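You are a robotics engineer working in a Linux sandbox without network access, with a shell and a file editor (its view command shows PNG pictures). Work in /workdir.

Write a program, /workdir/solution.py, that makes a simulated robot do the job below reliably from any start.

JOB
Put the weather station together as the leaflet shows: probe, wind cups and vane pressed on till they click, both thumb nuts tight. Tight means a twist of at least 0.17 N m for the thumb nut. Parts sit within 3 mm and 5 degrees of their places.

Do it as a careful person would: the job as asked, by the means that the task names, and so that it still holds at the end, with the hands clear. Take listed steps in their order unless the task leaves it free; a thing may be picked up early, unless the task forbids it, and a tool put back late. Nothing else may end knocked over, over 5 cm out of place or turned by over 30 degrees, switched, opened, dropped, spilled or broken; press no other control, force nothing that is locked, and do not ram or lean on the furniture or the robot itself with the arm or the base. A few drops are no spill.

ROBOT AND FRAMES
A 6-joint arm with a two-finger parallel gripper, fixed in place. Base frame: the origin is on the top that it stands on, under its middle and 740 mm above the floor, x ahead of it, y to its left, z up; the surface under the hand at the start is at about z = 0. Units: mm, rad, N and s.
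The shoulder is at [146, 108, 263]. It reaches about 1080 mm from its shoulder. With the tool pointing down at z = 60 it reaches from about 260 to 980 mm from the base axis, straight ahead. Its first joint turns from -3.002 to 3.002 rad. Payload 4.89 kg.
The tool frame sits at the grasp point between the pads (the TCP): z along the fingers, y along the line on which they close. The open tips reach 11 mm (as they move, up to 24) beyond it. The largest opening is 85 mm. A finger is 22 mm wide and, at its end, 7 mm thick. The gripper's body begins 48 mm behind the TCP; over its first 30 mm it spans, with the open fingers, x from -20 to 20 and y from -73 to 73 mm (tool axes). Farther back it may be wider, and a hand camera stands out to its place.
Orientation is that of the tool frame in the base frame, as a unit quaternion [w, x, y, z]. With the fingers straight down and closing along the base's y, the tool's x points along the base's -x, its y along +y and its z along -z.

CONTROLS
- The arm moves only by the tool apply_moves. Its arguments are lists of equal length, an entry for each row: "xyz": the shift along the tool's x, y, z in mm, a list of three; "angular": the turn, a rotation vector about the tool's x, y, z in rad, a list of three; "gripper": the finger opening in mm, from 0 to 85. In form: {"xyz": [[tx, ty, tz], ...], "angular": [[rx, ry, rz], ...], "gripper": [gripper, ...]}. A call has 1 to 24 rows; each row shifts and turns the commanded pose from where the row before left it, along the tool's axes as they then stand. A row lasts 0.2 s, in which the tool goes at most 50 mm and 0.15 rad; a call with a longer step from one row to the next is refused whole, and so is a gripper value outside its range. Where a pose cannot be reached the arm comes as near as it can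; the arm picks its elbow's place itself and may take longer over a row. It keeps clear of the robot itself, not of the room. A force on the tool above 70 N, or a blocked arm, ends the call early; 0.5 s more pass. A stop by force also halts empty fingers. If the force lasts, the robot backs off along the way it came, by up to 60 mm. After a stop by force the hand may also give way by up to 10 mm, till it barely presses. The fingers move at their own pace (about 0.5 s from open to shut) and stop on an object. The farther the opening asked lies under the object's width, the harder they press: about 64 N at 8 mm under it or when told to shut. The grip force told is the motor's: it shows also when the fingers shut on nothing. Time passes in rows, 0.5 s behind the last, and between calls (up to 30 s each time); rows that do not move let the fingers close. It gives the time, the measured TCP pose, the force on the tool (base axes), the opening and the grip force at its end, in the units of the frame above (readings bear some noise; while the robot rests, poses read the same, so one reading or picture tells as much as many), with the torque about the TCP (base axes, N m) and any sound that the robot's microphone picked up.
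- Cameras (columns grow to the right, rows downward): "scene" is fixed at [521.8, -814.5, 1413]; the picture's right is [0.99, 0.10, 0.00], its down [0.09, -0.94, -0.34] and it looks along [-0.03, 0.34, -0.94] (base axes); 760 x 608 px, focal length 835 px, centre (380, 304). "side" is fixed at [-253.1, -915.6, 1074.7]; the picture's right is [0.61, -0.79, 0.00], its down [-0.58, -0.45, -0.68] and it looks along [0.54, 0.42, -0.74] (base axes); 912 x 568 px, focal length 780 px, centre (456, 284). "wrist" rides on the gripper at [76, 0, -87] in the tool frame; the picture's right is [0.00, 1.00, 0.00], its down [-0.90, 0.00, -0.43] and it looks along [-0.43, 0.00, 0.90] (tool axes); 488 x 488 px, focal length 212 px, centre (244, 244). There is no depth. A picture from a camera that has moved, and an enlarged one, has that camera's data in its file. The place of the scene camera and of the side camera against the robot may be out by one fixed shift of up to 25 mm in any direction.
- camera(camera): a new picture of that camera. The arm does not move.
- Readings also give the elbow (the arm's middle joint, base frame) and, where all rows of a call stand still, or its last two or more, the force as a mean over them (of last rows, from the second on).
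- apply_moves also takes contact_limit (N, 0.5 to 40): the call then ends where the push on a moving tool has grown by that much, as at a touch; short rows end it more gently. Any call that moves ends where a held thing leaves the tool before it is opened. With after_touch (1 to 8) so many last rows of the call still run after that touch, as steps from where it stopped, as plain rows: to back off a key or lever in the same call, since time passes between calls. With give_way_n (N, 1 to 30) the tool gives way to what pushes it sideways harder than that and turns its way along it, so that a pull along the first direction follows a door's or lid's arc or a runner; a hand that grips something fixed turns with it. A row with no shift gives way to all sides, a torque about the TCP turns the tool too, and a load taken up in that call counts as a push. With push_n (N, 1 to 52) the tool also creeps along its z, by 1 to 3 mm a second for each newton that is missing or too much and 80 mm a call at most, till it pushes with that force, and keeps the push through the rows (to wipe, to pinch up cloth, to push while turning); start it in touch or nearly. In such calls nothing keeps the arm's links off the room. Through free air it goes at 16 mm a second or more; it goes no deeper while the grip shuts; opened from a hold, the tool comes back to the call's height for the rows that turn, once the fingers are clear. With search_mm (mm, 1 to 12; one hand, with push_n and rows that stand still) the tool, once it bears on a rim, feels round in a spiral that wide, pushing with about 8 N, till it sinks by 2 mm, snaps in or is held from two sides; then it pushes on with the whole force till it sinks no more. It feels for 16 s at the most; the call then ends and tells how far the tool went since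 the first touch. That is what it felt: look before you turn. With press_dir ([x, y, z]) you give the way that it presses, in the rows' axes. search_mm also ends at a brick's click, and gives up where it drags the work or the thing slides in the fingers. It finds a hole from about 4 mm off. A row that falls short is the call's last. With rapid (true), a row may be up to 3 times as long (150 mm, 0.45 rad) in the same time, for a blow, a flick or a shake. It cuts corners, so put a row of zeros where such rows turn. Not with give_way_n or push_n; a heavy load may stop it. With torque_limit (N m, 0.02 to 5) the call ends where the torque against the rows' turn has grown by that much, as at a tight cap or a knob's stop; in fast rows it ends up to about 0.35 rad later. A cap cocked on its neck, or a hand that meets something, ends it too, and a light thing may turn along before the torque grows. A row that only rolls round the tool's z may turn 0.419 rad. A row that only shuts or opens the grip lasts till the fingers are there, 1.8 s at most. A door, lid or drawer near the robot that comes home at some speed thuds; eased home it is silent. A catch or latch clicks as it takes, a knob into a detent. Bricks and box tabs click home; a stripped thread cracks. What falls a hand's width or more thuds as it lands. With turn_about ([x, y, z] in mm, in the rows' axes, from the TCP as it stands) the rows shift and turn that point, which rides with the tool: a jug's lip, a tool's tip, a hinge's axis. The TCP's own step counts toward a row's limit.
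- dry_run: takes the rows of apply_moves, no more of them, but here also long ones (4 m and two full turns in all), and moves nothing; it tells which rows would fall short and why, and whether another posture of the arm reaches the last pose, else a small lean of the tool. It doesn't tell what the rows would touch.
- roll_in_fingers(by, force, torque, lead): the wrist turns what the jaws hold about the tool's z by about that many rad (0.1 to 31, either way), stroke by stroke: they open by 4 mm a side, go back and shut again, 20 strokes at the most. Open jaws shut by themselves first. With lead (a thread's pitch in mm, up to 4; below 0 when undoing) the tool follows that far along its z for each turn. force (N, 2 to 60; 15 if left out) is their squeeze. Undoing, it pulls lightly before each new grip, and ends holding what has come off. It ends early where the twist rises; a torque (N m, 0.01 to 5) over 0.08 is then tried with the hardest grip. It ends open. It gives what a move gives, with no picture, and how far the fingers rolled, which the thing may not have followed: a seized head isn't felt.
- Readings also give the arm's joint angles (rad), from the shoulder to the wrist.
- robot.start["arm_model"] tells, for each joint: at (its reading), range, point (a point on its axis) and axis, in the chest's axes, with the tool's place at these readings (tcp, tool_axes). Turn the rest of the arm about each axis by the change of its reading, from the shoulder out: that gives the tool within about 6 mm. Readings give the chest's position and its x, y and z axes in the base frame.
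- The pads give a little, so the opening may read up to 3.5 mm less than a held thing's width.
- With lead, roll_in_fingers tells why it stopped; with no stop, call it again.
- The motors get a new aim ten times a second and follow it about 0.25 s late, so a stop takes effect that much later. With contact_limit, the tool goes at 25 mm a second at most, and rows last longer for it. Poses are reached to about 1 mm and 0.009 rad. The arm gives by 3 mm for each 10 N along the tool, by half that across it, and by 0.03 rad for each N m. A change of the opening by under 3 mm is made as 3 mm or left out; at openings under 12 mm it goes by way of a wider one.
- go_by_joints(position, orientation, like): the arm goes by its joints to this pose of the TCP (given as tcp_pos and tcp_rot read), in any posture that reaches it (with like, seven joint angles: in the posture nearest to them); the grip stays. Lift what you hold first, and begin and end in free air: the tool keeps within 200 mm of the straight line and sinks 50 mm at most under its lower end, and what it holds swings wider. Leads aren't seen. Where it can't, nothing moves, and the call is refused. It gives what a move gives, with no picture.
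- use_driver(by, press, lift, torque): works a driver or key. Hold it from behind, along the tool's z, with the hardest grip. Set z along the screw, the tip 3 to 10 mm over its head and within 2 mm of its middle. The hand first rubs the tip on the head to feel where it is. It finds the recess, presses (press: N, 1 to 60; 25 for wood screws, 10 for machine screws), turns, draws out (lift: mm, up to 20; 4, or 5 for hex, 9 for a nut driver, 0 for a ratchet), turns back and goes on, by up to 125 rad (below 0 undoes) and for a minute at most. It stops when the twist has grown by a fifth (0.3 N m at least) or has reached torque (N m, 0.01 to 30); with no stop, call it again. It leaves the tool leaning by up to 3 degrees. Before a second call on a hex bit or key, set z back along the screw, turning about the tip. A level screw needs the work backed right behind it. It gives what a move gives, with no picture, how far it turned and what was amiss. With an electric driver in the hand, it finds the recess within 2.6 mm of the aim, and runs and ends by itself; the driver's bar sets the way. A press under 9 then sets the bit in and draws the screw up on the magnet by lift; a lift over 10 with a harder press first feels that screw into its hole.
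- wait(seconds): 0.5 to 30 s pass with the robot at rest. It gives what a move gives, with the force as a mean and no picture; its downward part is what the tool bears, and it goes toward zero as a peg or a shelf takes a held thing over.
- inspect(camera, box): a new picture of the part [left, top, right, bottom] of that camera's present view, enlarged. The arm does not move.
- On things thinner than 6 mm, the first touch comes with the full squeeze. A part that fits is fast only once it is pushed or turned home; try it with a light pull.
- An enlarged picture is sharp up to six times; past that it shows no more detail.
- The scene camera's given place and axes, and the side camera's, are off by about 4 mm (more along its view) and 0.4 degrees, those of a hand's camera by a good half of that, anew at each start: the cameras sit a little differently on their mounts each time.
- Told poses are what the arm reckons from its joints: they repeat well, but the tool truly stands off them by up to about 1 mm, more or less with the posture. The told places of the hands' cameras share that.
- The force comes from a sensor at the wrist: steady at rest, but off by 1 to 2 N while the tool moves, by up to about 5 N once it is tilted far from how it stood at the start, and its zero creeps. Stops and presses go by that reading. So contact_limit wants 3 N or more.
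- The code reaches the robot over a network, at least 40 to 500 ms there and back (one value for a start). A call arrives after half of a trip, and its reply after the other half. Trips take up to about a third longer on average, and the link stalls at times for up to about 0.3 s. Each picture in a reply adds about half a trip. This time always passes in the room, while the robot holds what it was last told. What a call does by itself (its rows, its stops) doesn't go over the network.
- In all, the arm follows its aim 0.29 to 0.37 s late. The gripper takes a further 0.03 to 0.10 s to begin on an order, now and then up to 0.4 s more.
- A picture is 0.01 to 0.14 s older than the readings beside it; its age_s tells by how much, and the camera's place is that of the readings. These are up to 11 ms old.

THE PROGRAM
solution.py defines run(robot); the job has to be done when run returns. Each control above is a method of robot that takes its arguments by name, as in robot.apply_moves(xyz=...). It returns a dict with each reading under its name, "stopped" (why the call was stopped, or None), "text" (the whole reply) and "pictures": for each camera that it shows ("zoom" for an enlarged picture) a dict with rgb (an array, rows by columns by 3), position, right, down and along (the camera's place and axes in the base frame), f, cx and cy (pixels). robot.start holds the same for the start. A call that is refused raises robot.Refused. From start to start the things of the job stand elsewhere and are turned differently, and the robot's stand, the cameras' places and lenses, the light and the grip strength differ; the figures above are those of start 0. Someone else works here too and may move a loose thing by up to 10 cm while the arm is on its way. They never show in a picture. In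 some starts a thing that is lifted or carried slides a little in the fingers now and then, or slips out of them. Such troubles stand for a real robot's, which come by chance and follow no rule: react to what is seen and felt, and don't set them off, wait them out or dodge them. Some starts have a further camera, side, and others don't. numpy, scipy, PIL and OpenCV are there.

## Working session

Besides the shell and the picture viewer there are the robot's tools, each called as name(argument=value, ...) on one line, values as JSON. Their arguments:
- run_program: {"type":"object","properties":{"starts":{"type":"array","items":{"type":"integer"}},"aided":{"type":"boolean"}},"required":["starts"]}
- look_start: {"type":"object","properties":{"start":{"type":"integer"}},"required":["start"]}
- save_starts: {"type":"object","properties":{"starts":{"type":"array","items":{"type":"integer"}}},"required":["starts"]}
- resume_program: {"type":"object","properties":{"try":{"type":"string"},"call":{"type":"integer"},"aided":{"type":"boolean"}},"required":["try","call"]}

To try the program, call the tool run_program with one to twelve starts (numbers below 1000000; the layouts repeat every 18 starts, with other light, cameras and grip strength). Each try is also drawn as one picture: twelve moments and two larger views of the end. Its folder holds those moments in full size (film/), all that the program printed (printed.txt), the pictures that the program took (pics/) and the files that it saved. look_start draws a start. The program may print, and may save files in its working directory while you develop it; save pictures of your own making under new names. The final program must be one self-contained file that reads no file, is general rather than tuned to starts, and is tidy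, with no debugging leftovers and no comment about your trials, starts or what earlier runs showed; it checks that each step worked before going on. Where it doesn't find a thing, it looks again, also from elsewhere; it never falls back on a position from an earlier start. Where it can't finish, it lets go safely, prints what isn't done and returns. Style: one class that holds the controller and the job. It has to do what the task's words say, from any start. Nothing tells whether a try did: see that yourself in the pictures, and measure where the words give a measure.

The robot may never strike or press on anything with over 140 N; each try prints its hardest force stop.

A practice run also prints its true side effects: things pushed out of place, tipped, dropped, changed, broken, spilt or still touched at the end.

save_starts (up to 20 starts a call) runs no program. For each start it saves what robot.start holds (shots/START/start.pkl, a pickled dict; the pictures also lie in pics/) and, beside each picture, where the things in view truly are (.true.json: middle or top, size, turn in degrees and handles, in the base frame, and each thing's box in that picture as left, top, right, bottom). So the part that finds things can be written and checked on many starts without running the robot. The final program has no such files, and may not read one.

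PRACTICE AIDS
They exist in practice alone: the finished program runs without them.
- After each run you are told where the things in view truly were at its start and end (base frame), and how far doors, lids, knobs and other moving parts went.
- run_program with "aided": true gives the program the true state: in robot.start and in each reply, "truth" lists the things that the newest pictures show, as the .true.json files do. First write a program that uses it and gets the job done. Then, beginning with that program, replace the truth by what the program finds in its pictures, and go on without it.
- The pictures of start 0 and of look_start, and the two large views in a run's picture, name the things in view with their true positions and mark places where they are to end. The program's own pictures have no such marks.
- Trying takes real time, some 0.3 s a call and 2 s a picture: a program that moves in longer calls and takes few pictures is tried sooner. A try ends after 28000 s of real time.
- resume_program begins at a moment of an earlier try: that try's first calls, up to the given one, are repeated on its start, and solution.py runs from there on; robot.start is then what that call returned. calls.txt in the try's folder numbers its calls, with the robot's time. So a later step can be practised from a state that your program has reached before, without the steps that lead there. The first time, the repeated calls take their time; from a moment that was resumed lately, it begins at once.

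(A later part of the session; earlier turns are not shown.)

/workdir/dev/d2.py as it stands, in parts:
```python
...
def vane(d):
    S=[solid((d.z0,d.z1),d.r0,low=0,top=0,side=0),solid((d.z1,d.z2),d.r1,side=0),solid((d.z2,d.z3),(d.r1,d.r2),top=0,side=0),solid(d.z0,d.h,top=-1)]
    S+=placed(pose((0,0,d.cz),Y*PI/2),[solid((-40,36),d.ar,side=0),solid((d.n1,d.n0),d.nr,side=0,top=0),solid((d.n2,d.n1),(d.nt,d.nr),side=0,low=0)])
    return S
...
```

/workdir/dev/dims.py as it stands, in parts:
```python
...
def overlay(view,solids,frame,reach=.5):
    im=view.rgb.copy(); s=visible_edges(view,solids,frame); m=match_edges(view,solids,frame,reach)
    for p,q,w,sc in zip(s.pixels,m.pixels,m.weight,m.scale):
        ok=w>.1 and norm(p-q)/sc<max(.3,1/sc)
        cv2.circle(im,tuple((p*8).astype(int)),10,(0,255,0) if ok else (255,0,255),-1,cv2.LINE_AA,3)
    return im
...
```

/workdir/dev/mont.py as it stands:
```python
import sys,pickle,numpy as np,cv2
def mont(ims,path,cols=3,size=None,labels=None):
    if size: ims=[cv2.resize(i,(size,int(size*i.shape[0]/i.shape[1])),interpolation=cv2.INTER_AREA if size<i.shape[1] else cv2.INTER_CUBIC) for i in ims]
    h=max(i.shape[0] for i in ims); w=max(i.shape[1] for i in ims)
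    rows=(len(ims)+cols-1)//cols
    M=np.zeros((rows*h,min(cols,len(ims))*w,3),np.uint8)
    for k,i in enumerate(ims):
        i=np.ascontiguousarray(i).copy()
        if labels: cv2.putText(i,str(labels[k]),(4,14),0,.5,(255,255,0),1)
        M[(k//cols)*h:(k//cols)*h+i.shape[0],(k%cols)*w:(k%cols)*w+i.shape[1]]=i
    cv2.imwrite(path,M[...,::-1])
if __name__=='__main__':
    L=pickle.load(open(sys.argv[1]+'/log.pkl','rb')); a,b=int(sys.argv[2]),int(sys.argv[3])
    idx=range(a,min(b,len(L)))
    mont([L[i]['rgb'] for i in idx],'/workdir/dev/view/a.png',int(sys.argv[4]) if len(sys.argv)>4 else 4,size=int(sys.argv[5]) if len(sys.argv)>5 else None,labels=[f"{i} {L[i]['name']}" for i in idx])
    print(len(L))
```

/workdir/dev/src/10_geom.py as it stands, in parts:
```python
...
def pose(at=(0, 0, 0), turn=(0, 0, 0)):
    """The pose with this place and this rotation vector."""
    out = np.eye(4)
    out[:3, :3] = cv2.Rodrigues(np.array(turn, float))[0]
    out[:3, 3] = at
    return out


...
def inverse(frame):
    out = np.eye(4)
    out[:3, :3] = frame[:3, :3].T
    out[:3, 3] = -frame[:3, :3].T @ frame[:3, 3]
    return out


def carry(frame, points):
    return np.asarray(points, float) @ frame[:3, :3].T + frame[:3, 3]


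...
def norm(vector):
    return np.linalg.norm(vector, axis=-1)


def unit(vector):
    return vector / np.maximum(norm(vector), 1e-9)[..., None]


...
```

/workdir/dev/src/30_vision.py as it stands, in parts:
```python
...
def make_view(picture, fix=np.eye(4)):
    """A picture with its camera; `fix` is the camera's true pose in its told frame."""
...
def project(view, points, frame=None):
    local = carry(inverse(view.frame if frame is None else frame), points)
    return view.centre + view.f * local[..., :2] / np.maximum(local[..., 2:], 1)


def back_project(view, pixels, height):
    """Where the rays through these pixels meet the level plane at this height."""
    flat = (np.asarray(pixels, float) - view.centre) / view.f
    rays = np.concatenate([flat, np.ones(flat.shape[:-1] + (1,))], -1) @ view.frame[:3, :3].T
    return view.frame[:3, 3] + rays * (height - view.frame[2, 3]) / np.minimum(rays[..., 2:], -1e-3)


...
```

View /workdir/dev/view/a.png

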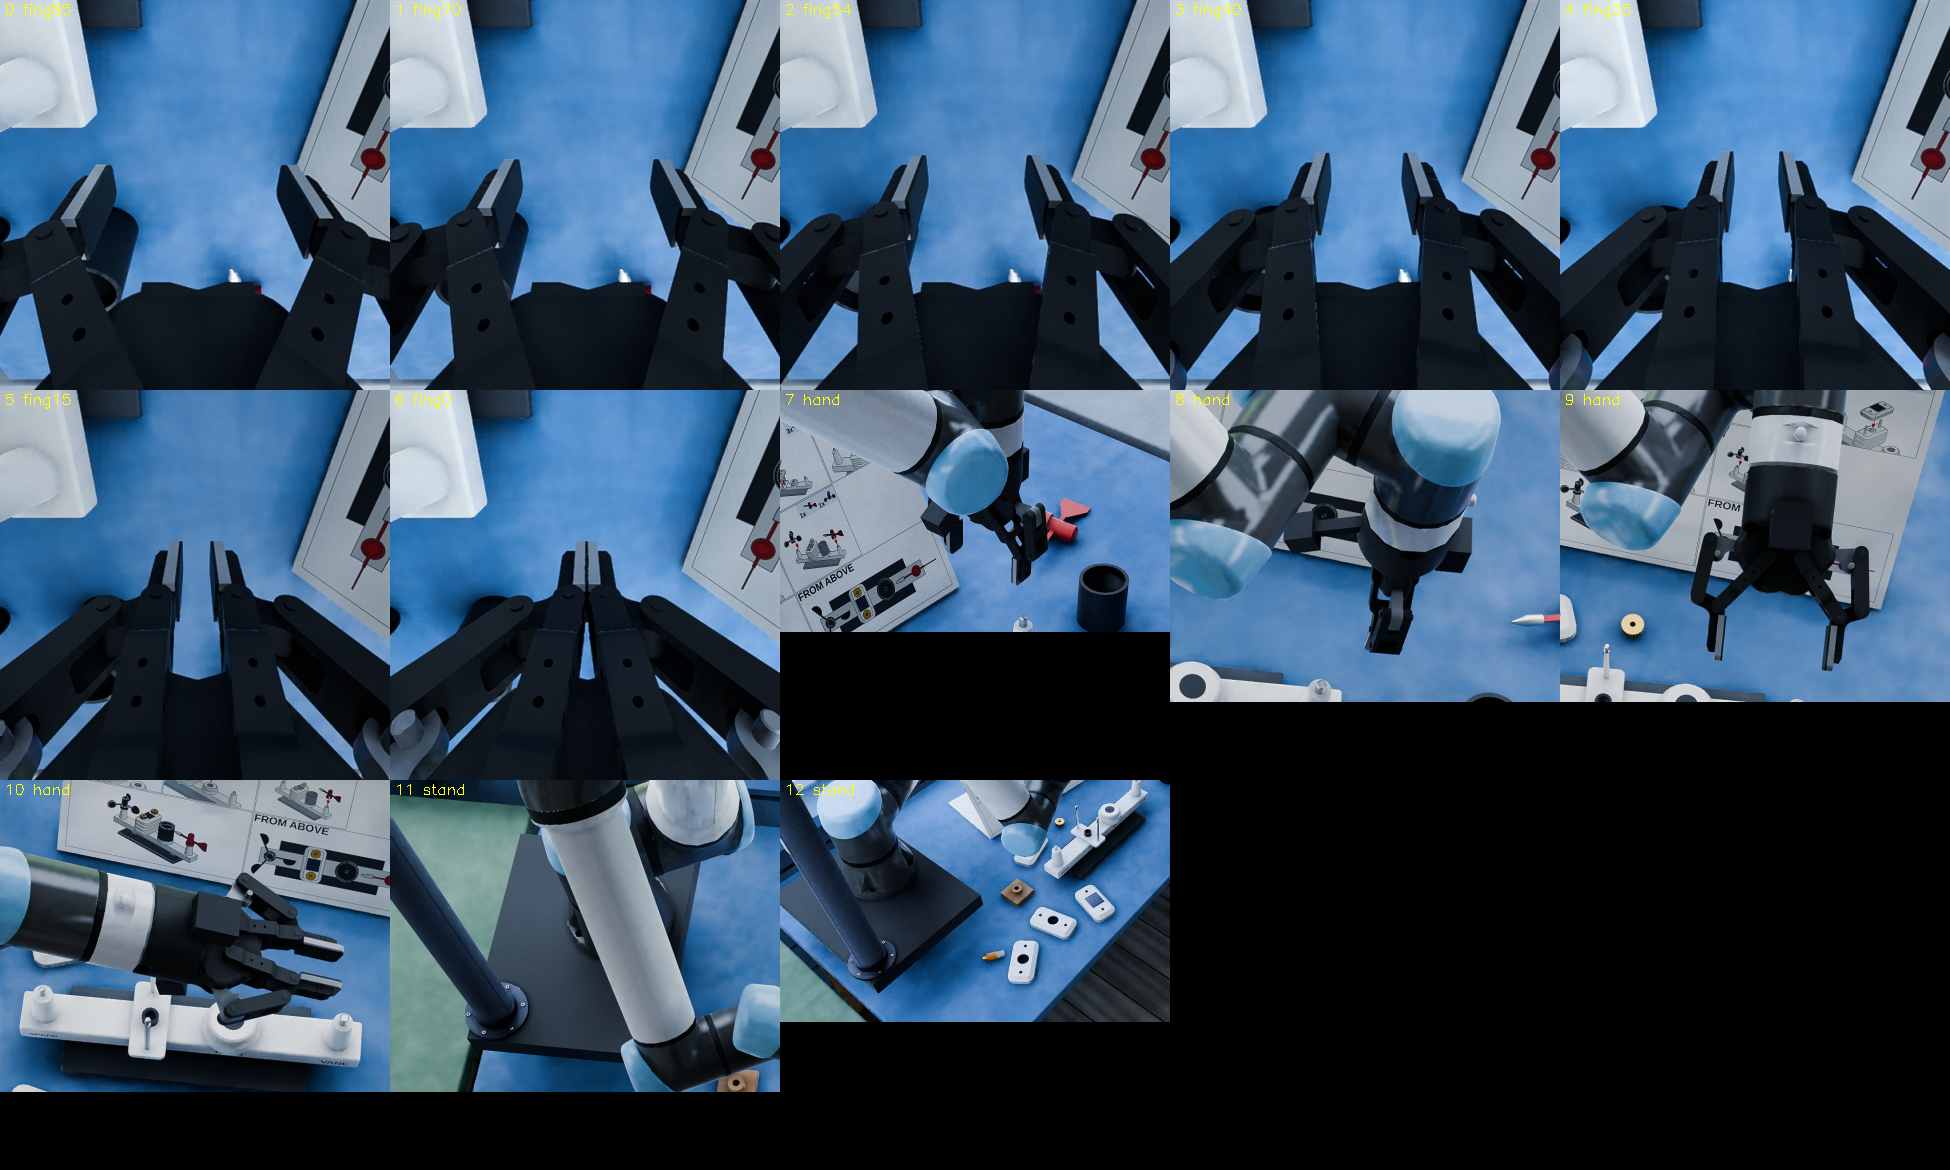

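```bash
cd /workdir
cat > dev/st.py <<'EOF'
exec(open('/workdir/dev/dims.py').read())
import json
L=pickle.load(open('/workdir/runs/005_start0/log.pkl','rb'))
def tri(o):
    M=np.zeros((3,3));b=np.zeros(3)
    for v,u in o:
        C=v.frame[:3,3]; d=unit(v.frame[:3,:3]@np.r_[(np.array(u)-v.centre)/v.f,1]); N=np.eye(3)-np.outer(d,d);M+=N;b+=N@C
    P=np.linalg.solve(M,b); return P.round(1),[norm(project(v,P)-u).round(1) for v,u in o]
def V(s,c): return make_view(pickle.load(open(f'/workdir/shots/{s}/start.pkl','rb'))['pictures'][c])
a,b=V(0,'scene'),V(0,'side')
print('stand',tri([(a,(219,219)),(b,(271,346))]),tri([(a,(64,209)),(b,(130,467))]),tri([(a,(84,187)),(b,(123,433))]))
for z in (100,): print(back_project(a,[(95,44),(219,219),(64,209),(242,110)],z).round())
print('sock',tri([(a,(390,266)),(b,(413,262))]))
F=inverse(pose([553,37,0],Z*np.radians(-7)))
for o in [[(a,(555,209)),(b,(442,172))],[(a,(336,168)),(b,(283,271))]]: print('leaf',carry(F,tri(o)[0]).round())
print(carry(F,back_project(a,[(599,56)],265)).round(),carry(F,back_project(b,[(207,125)],265)).round(),carry(F,back_project(b,[(225,223),(283,271)],2)).round())
for s in (3,4,7,9,16):
    v=V(s,'scene'); im=v.rgb.copy()
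    P=np.array([(x,y,100) for x,y in[(-140,-150),(140,-150),(140,150),(-140,150)]])
    cv2.polylines(im,[project(v,P).astype(np.int32)],True,(255,255,0))
    globals().setdefault('ims',[]).append(im[:380,:380])
for i in (8,9,10):
    v=make_view(L[i]); T=np.eye(4); T[:3,:3]=L[i]['R']; T[:3,3]=L[i]['p']; im=v.rgb.copy()
    for z in range(-240,40,20):
        for x in range(-100,101,20):
            for P in ([(x,0,z)] if i==8 else [(0,x,z)]):
                cv2.circle(im,tuple(project(v,carry(T,P)).astype(int)),2 if x and z else 4,(255,255,0),-1)
    ims.append(im[:,76:684])
mont(ims[5:],'/workdir/dev/view/a.png',3); mont(ims[:5],'/workdir/dev/view/b.png',5)
EOF
python3 dev/st.py
```

```text
stand (array([ 177.6, -207.3,   85.5]), [np.float64(0.9), np.float64(1.0)]) (array([ -95.5, -216.5,   91.6]), [np.float64(1.8), np.float64(2.3)]) (array([ -68.4, -171.3,   99.1]), [np.float64(3.4), np.float64(4.3)])
[[-110.  121.  100.]
 [ 182. -216.  100.]
 [ -90. -223.  100.]
 [ 188.    5.  100.]]
sock (array([ 483. , -250.8,   56.4]), [np.float64(2.8), np.float64(2.7)])
leaf [241. -86. -12.]
leaf [-186.  -91.   -7.]
[[237.  54. 265.]] [[-194.   53.  265.]] [[-193.  100.    2.]
 [-191.  -91.    2.]]
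```

View /workdir/dev/view/a.png

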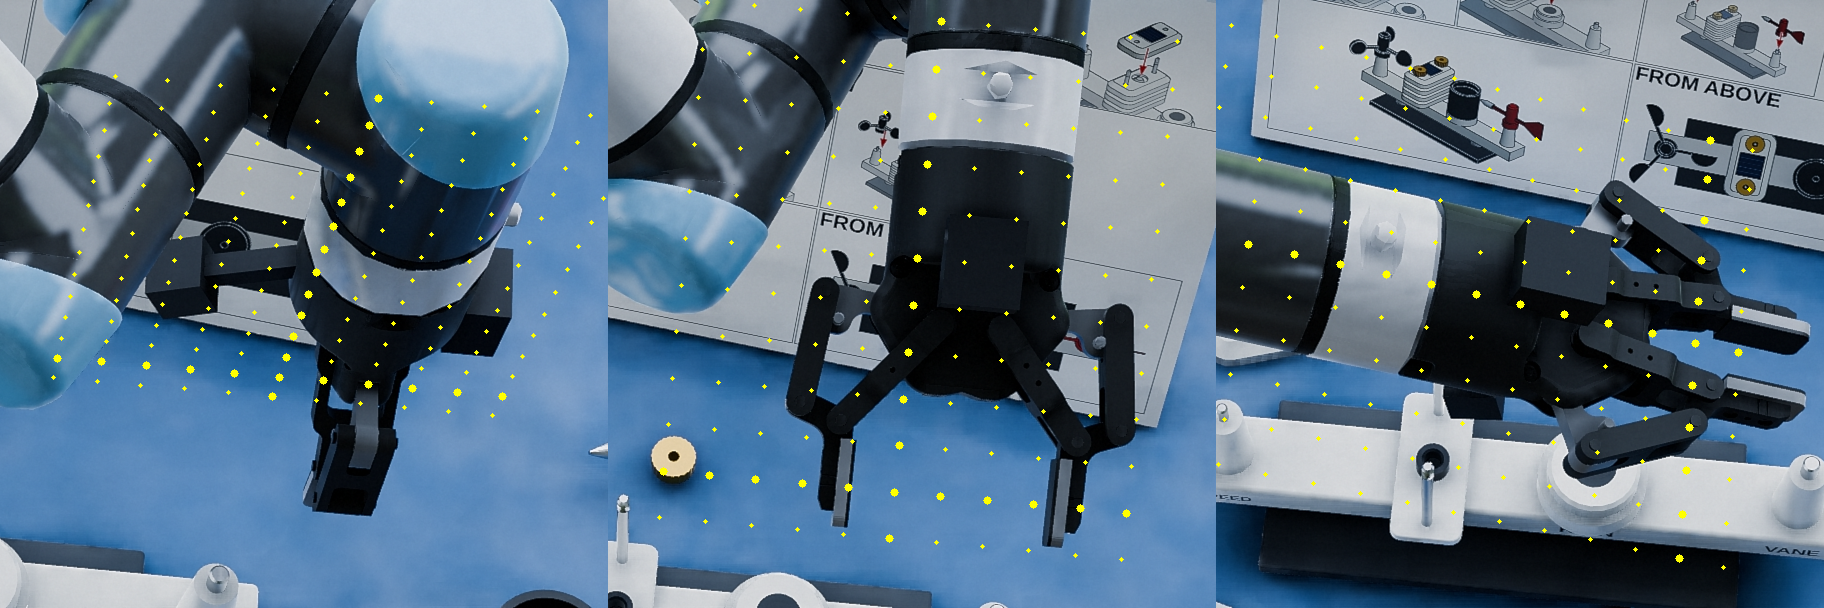

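View /workdir/dev/view/b.png

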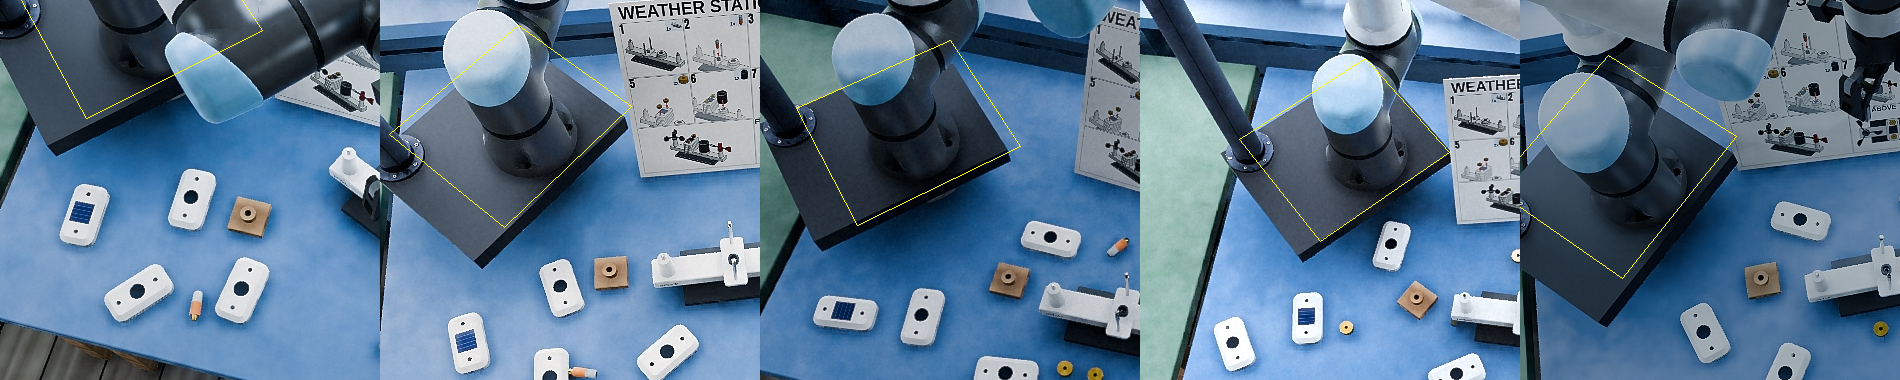

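save_starts(starts=[18,19,20,21,22,23,24,25,26,27,28,29,30,31,32,33,34,35])

```text
shots/18: start.pkl, pics/000_scene.true.json, pics/000_wrist.true.json, pics/000_side.true.json
shots/19: start.pkl, pics/000_scene.true.json, pics/000_wrist.true.json, pics/000_side.true.json
shots/20: start.pkl, pics/000_scene.true.json, pics/000_wrist.true.json, pics/000_side.true.json
shots/21: start.pkl, pics/000_scene.true.json, pics/000_wrist.true.json, pics/000_side.true.json
shots/22: start.pkl, pics/000_scene.true.json, pics/000_wrist.true.json, pics/000_side.true.json
shots/23: start.pkl, pics/000_scene.true.json, pics/000_wrist.true.json, pics/000_side.true.json
shots/24: start.pkl, pics/000_scene.true.json, pics/000_wrist.true.json, pics/000_side.true.json
shots/25: start.pkl, pics/000_scene.true.json, pics/000_wrist.true.json, pics/000_side.true.json
shots/26: start.pkl, pics/000_scene.true.json, pics/000_wrist.true.json, pics/000_side.true.json
shots/27: start.pkl, pics/000_scene.true.json, pics/000_wrist.true.json, pics/000_side.true.json
shots/28: start.pkl, pics/000_scene.true.json, pics/000_wrist.true.json, pics/000_side.true.json
shots/29: start.pkl, pics/000_scene.true.json, pics/000_wrist.true.json, pics/000_side.true.json
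shots/30: start.pkl, pics/000_scene.true.json, pics/000_wrist.true.json, pics/000_side.true.json
shots/31: start.pkl, pics/000_scene.true.json, pics/000_wrist.true.json, pics/000_side.true.json
shots/32: start.pkl, pics/000_scene.true.json, pics/000_wrist.true.json, pics/000_side.true.json
shots/33: start.pkl, pics/000_scene.true.json, pics/000_wrist.true.json, pics/000_side.true.json
shots/34: start.pkl, pics/000_scene.true.json, pics/000_wrist.true.json, pics/000_side.true.json
shots/35: start.pkl, pics/000_scene.true.json, pics/000_wrist.true.json, pics/000_side.true.json
```

save_starts(starts=[36,37,38,39,40,41,42,43,44,45,46,47,48,49,50,51,52,53])

```text
shots/36: start.pkl, pics/000_scene.true.json, pics/000_wrist.true.json, pics/000_side.true.json
shots/37: start.pkl, pics/000_scene.true.json, pics/000_wrist.true.json, pics/000_side.true.json
shots/38: start.pkl, pics/000_scene.true.json, pics/000_wrist.true.json, pics/000_side.true.json
shots/39: start.pkl, pics/000_scene.true.json, pics/000_wrist.true.json, pics/000_side.true.json
shots/40: start.pkl, pics/000_scene.true.json, pics/000_wrist.true.json, pics/000_side.true.json
shots/41: start.pkl, pics/000_scene.true.json, pics/000_wrist.true.json, pics/000_side.true.json
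shots/42: start.pkl, pics/000_scene.true.json, pics/000_wrist.true.json, pics/000_side.true.json
shots/43: start.pkl, pics/000_scene.true.json, pics/000_wrist.true.json, pics/000_side.true.json
shots/44: start.pkl, pics/000_scene.true.json, pics/000_wrist.true.json, pics/000_side.true.json
shots/45: start.pkl, pics/000_scene.true.json, pics/000_wrist.true.json, pics/000_side.true.json
shots/46: start.pkl, pics/000_scene.true.json, pics/000_wrist.true.json, pics/000_side.true.json
shots/47: start.pkl, pics/000_scene.true.json, pics/000_wrist.true.json, pics/000_side.true.json
shots/48: start.pkl, pics/000_scene.true.json, pics/000_wrist.true.json, pics/000_side.true.json
shots/49: start.pkl, pics/000_scene.true.json, pics/000_wrist.true.json, pics/000_side.true.json
shots/50: start.pkl, pics/000_scene.true.json, pics/000_wrist.true.json, pics/000_side.true.json
shots/51: start.pkl, pics/000_scene.true.json, pics/000_wrist.true.json, pics/000_side.true.json
shots/52: start.pkl, pics/000_scene.true.json, pics/000_wrist.true.json, pics/000_side.true.json
shots/53: start.pkl, pics/000_scene.true.json, pics/000_wrist.true.json, pics/000_side.true.json
```

```bash
cd /workdir; cat > dev/col.py <<'EOF'
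exec(open('/workdir/dev/dims.py').read())
import json
def truth(s):
    T={}
    import glob
    for f in glob.glob(f'/workdir/shots/{s}/pics/*.true.json'):
        for t in json.load(open(f))['things']: T[(t['name'],tuple(t['centre']))]=t
    return list(T.values())
for s in range(18,54):
    a=sorted((t['name'],t['centre']) for t in truth(s) if 'holder' not in t['name'] and 'leaf' not in t['name']); b=sorted((t['name'],t['centre']) for t in truth(s%18) if 'holder' not in t['name'] and 'leaf' not in t['name'])
    d0=pickle.load(open(f'/workdir/shots/{s}/start.pkl','rb')); d1=pickle.load(open(f'/workdir/shots/{s%18}/start.pkl','rb'))
    if a!=b or s<21: print(s,a==b,d0['tcp_pos'],d1['tcp_pos'],d0['pictures']['scene']['position'],d1['pictures']['scene']['position'],list(d0['pictures']))
ims=[pickle.load(open(f'/workdir/shots/{s}/start.pkl','rb'))['pictures']['scene']['rgb'] for s in range(18,54)]
mont(ims,'/workdir/dev/view/a.png',9,215,list(range(18,54)))
ims=[pickle.load(open(f'/workdir/shots/{s}/start.pkl','rb'))['pictures']['wrist']['rgb'] for s in range(18,54)]
mont(ims,'/workdir/dev/view/b.png',9,215,list(range(18,54)))
EOF
python3 dev/col.py
```

```text
18 True [568.1, 102.3, 314.6] [479.6, -164.3, 281.9] [ 424.3 -493.5 1118.4] [ 521.8 -814.5 1413. ] ['scene', 'wrist', 'side']
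19 True [470.4, 121.9, 289.1] [478.4, 125.3, 263.1] [ 862.4  139.3 1046.6] [ 660.5  165.  1085.7] ['scene', 'wrist', 'side']
20 True [605.6, -143.5, 294.1] [444.2, -41.0, 296.7] [ 536.9  296.4 1154. ] [ 960.3  -23.4 1478. ] ['scene', 'wrist', 'side']
24 False [541.3, -186.0, 305.3] [505.7, -221.5, 303.4] [ 682.7 -612.6 1120.6] [ 633.2 -637.2 1133.9] ['scene', 'wrist', 'side']
32 False [567.2, 267.4, 351.2] [616.9, 63.9, 353.0] [ 600.6  643.4 1094.5] [ 540.4  278.8 1107.1] ['scene', 'wrist', 'side']
42 False [66.5, -619.2, 286.7] [505.7, -221.5, 303.4] [ 232.8 -406.3 1166. ] [ 633.2 -637.2 1133.9] ['scene', 'wrist', 'side']
```

View /workdir/dev/view/a.png

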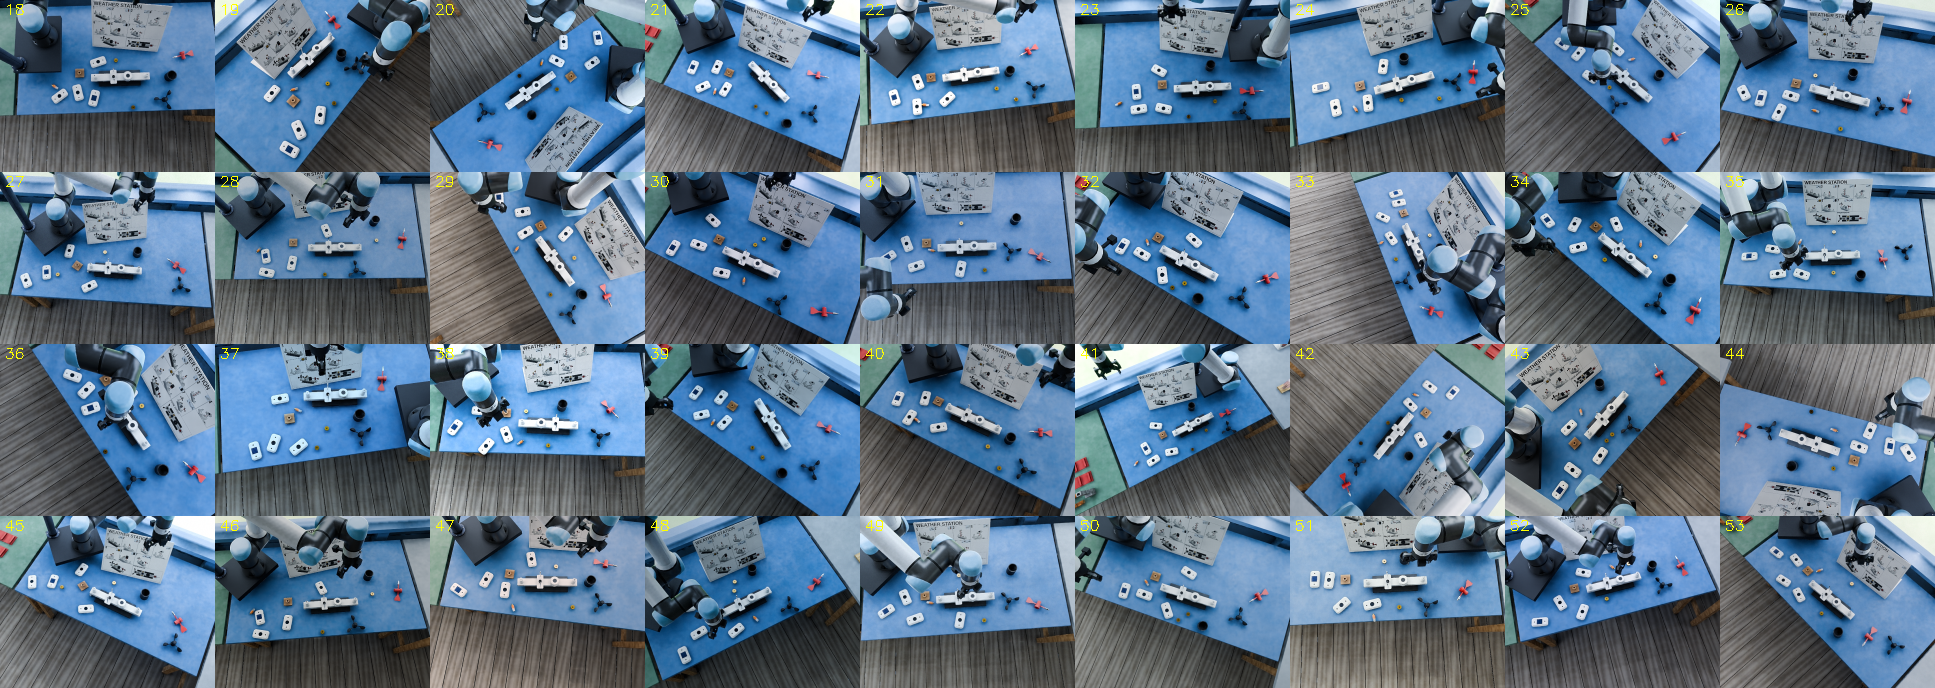

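View /workdir/dev/view/b.png

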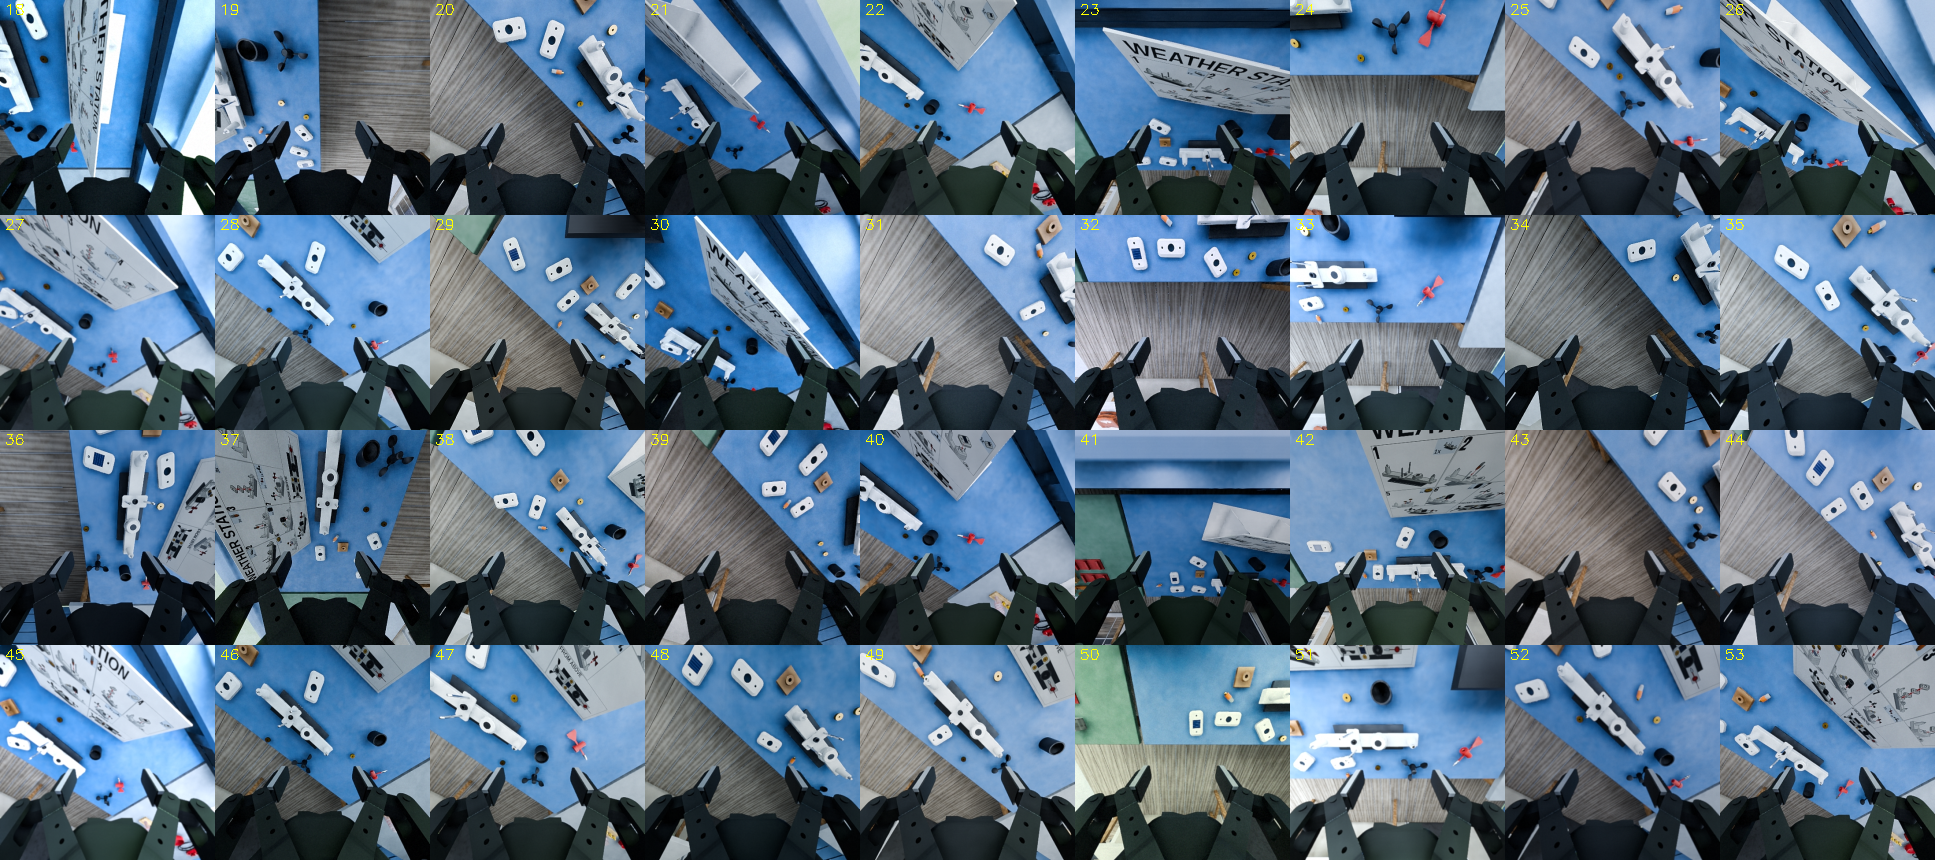

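```bash
cd /workdir; cat > dev/col2.py <<'EOF'
exec(open('/workdir/dev/dims.py').read())
import json,collections
S=collections.defaultdict(list)
for s in range(54):
    d=pickle.load(open(f'/workdir/shots/{s}/start.pkl','rb'))
    for c in ('scene','wrist','side'):
        im=d['pictures'][c]['rgb'].astype(float)+6; r,g,b=im.transpose(2,0,1); warm=(r-b)/(r+b)
        for t in json.load(open(f'/workdir/shots/{s}/pics/000_{c}.true.json'))['things']:
            x0,y0,x1,y1=t['box']; n=t['name'].split()[-1]
            if n in('leaflet',) or (c=='wrist' and y1>270) or min(x0,y0)<12: continue
            big=im[y0-10:y1+10,x0-10:x1+10].reshape(-1,3); w=warm[y0-10:y1+10,x0-10:x1+10].ravel()
            tb=big[(w<-.15)&(big[:,2]>70)]
            if len(tb)<.25*len(big): continue
            T=np.median(tb,0); P=im[y0:y1,x0:x1].reshape(-1,3); w=warm[y0:y1,x0:x1].ravel()
            if n in('plate','lid','base'): p=np.median(P[P[:,0]>=np.percentile(P[:,0],70)],0)
            elif n in('funnel','wheel'): p=np.median(P[P[:,2]<=np.percentile(P[:,2],70 if n=='funnel' else 20)],0)
            else: p=np.median(P[w>=np.percentile(w,{'nut':60,'probe':80,'vane':90,'holder':60}[n])],0)
            f=lambda p:[(p[0]-p[2])/(p[0]+p[2]),(p[1]-p[2])/max(p[0]-p[2],1),p[2]/T[2],p[1]/T[1],p[0]/T[2],p[2]]
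            S[n].append(f(p)); S['table'].append(f(T))
print('warm, hue, b/Tb, g/Tg, r/Tb, b  (1,10,50,90,99 pct)')
for n,v in S.items(): print(n,len(v),' | '.join(' '.join(f'{x:.2f}' for x in np.percentile(np.array(v)[:,i],[1,10,50,90,99])) for i in ((0,1,2,4) if n in('nut','probe','vane','holder') else (0,2,3,4,5) if n=='table' else (0,2,3,4))))
def truth(s):
    import glob
    return {(t['name'],tuple(t['centre'])) for f in glob.glob(f'/workdir/shots/{s}/pics/*.true.json') for t in json.load(open(f))['things']}
for s in (24,32,42): print(s,truth(s)^truth(s%18))
EOF
python3 dev/col2.py
```

```text
Traceback (most recent call last):
  File "/workdir/dev/col2.py", line 9, in <module>
    x0,y0,x1,y1=t['box']; n=t['name'].split()[-1]
                ~^^^^^^^
KeyError: 'box'
```

```bash
cd /workdir; sed -i "s/x0,y0,x1,y1=t\['box'\]/x0,y0,x1,y1=t.get('box',(0,0,0,0))/" dev/col2.py; python3 dev/col2.py
```

```text
warm, hue, b/Tb, g/Tg, r/Tb, b  (1,10,50,90,99 pct)
base 122 -0.12 -0.08 -0.04 -0.01 0.03 | 1.09 1.14 1.22 1.34 1.53 | 1.34 1.50 1.71 1.99 2.35 | 0.96 1.02 1.14 1.25 1.39
table 1448 -0.71 -0.61 -0.46 -0.31 -0.21 | 1.00 1.00 1.00 1.00 1.00 | 1.00 1.00 1.00 1.00 1.00 | 0.17 0.24 0.37 0.53 0.65 | 114.00 146.00 180.00 208.00 241.53
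plate 379 -0.09 -0.06 -0.03 -0.00 0.03 | 1.08 1.17 1.28 1.46 1.66 | 1.40 1.52 1.80 2.16 2.49 | 1.01 1.10 1.21 1.38 1.52
lid 115 -0.10 -0.06 -0.03 -0.00 0.03 | 1.07 1.16 1.24 1.38 1.44 | 1.38 1.44 1.72 2.01 2.09 | 0.97 1.08 1.17 1.30 1.38
funnel 131 -0.56 -0.53 -0.44 -0.32 -0.24 | 0.10 0.12 0.15 0.22 0.30 | 0.09 0.11 0.15 0.21 0.31 | 0.04 0.04 0.06 0.09 0.16
probe 131 -0.11 0.26 0.44 0.71 0.84 | -17.70 0.35 0.42 0.49 0.64 | 0.08 0.14 0.43 0.62 1.26 | 0.47 0.84 1.11 1.24 1.43
nut 286 0.05 0.13 0.47 0.81 0.86 | 0.55 0.67 0.74 0.80 1.00 | 0.05 0.07 0.32 0.98 1.15 | 0.23 0.35 1.02 1.38 1.70
wheel 115 -0.61 -0.53 -0.46 -0.36 -0.21 | 0.08 0.10 0.23 0.33 0.39 | 0.07 0.09 0.22 0.34 0.42 | 0.03 0.04 0.08 0.13 0.20
vane 115 0.23 0.31 0.47 0.59 0.70 | -0.21 -0.14 -0.07 -0.01 0.02 | 0.10 0.17 0.34 0.54 0.63 | 0.37 0.60 0.94 1.08 1.16
holder 54 0.13 0.17 0.25 0.31 0.37 | 0.40 0.43 0.48 0.53 0.59 | 0.35 0.41 0.47 0.56 0.68 | 0.64 0.68 0.80 0.87 0.93
24 {('louver plate', (374.0, -726.0, 8.0)), ('solar lid', (212.0, -979.0, 9.0)), ('thumb nut', (449.0, -318.0, 7.0)), ('thumb nut', (450.0, -318.0, 7.0)), ('solar lid', (213.0, -978.0, 9.0)), ('louver plate', (170.0, -589.0, 8.0)), ('louver plate', (374.0, -725.0, 8.0)), ('louver plate', (171.0, -589.0, 8.0))}
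32 {('louver plate', (165.0, 444.0, 8.0)), ('louver plate', (166.0, 444.0, 8.0))}
42 {('louver plate', (374.0, -726.0, 8.0)), ('solar lid', (212.0, -979.0, 9.0)), ('thumb nut', (449.0, -318.0, 7.0)), ('weather station leaflet', (-32.0, -446.0, 133.0)), ('thumb nut', (450.0, -318.0, 7.0)), ('solar lid', (213.0, -978.0, 9.0)), ('probe holder', (260.0, -750.0, 12.0)), ('louver plate', (170.0, -589.0, 8.0)), ('louver plate', (374.0, -725.0, 8.0)), ('louver plate', (171.0, -589.0, 8.0))}
```

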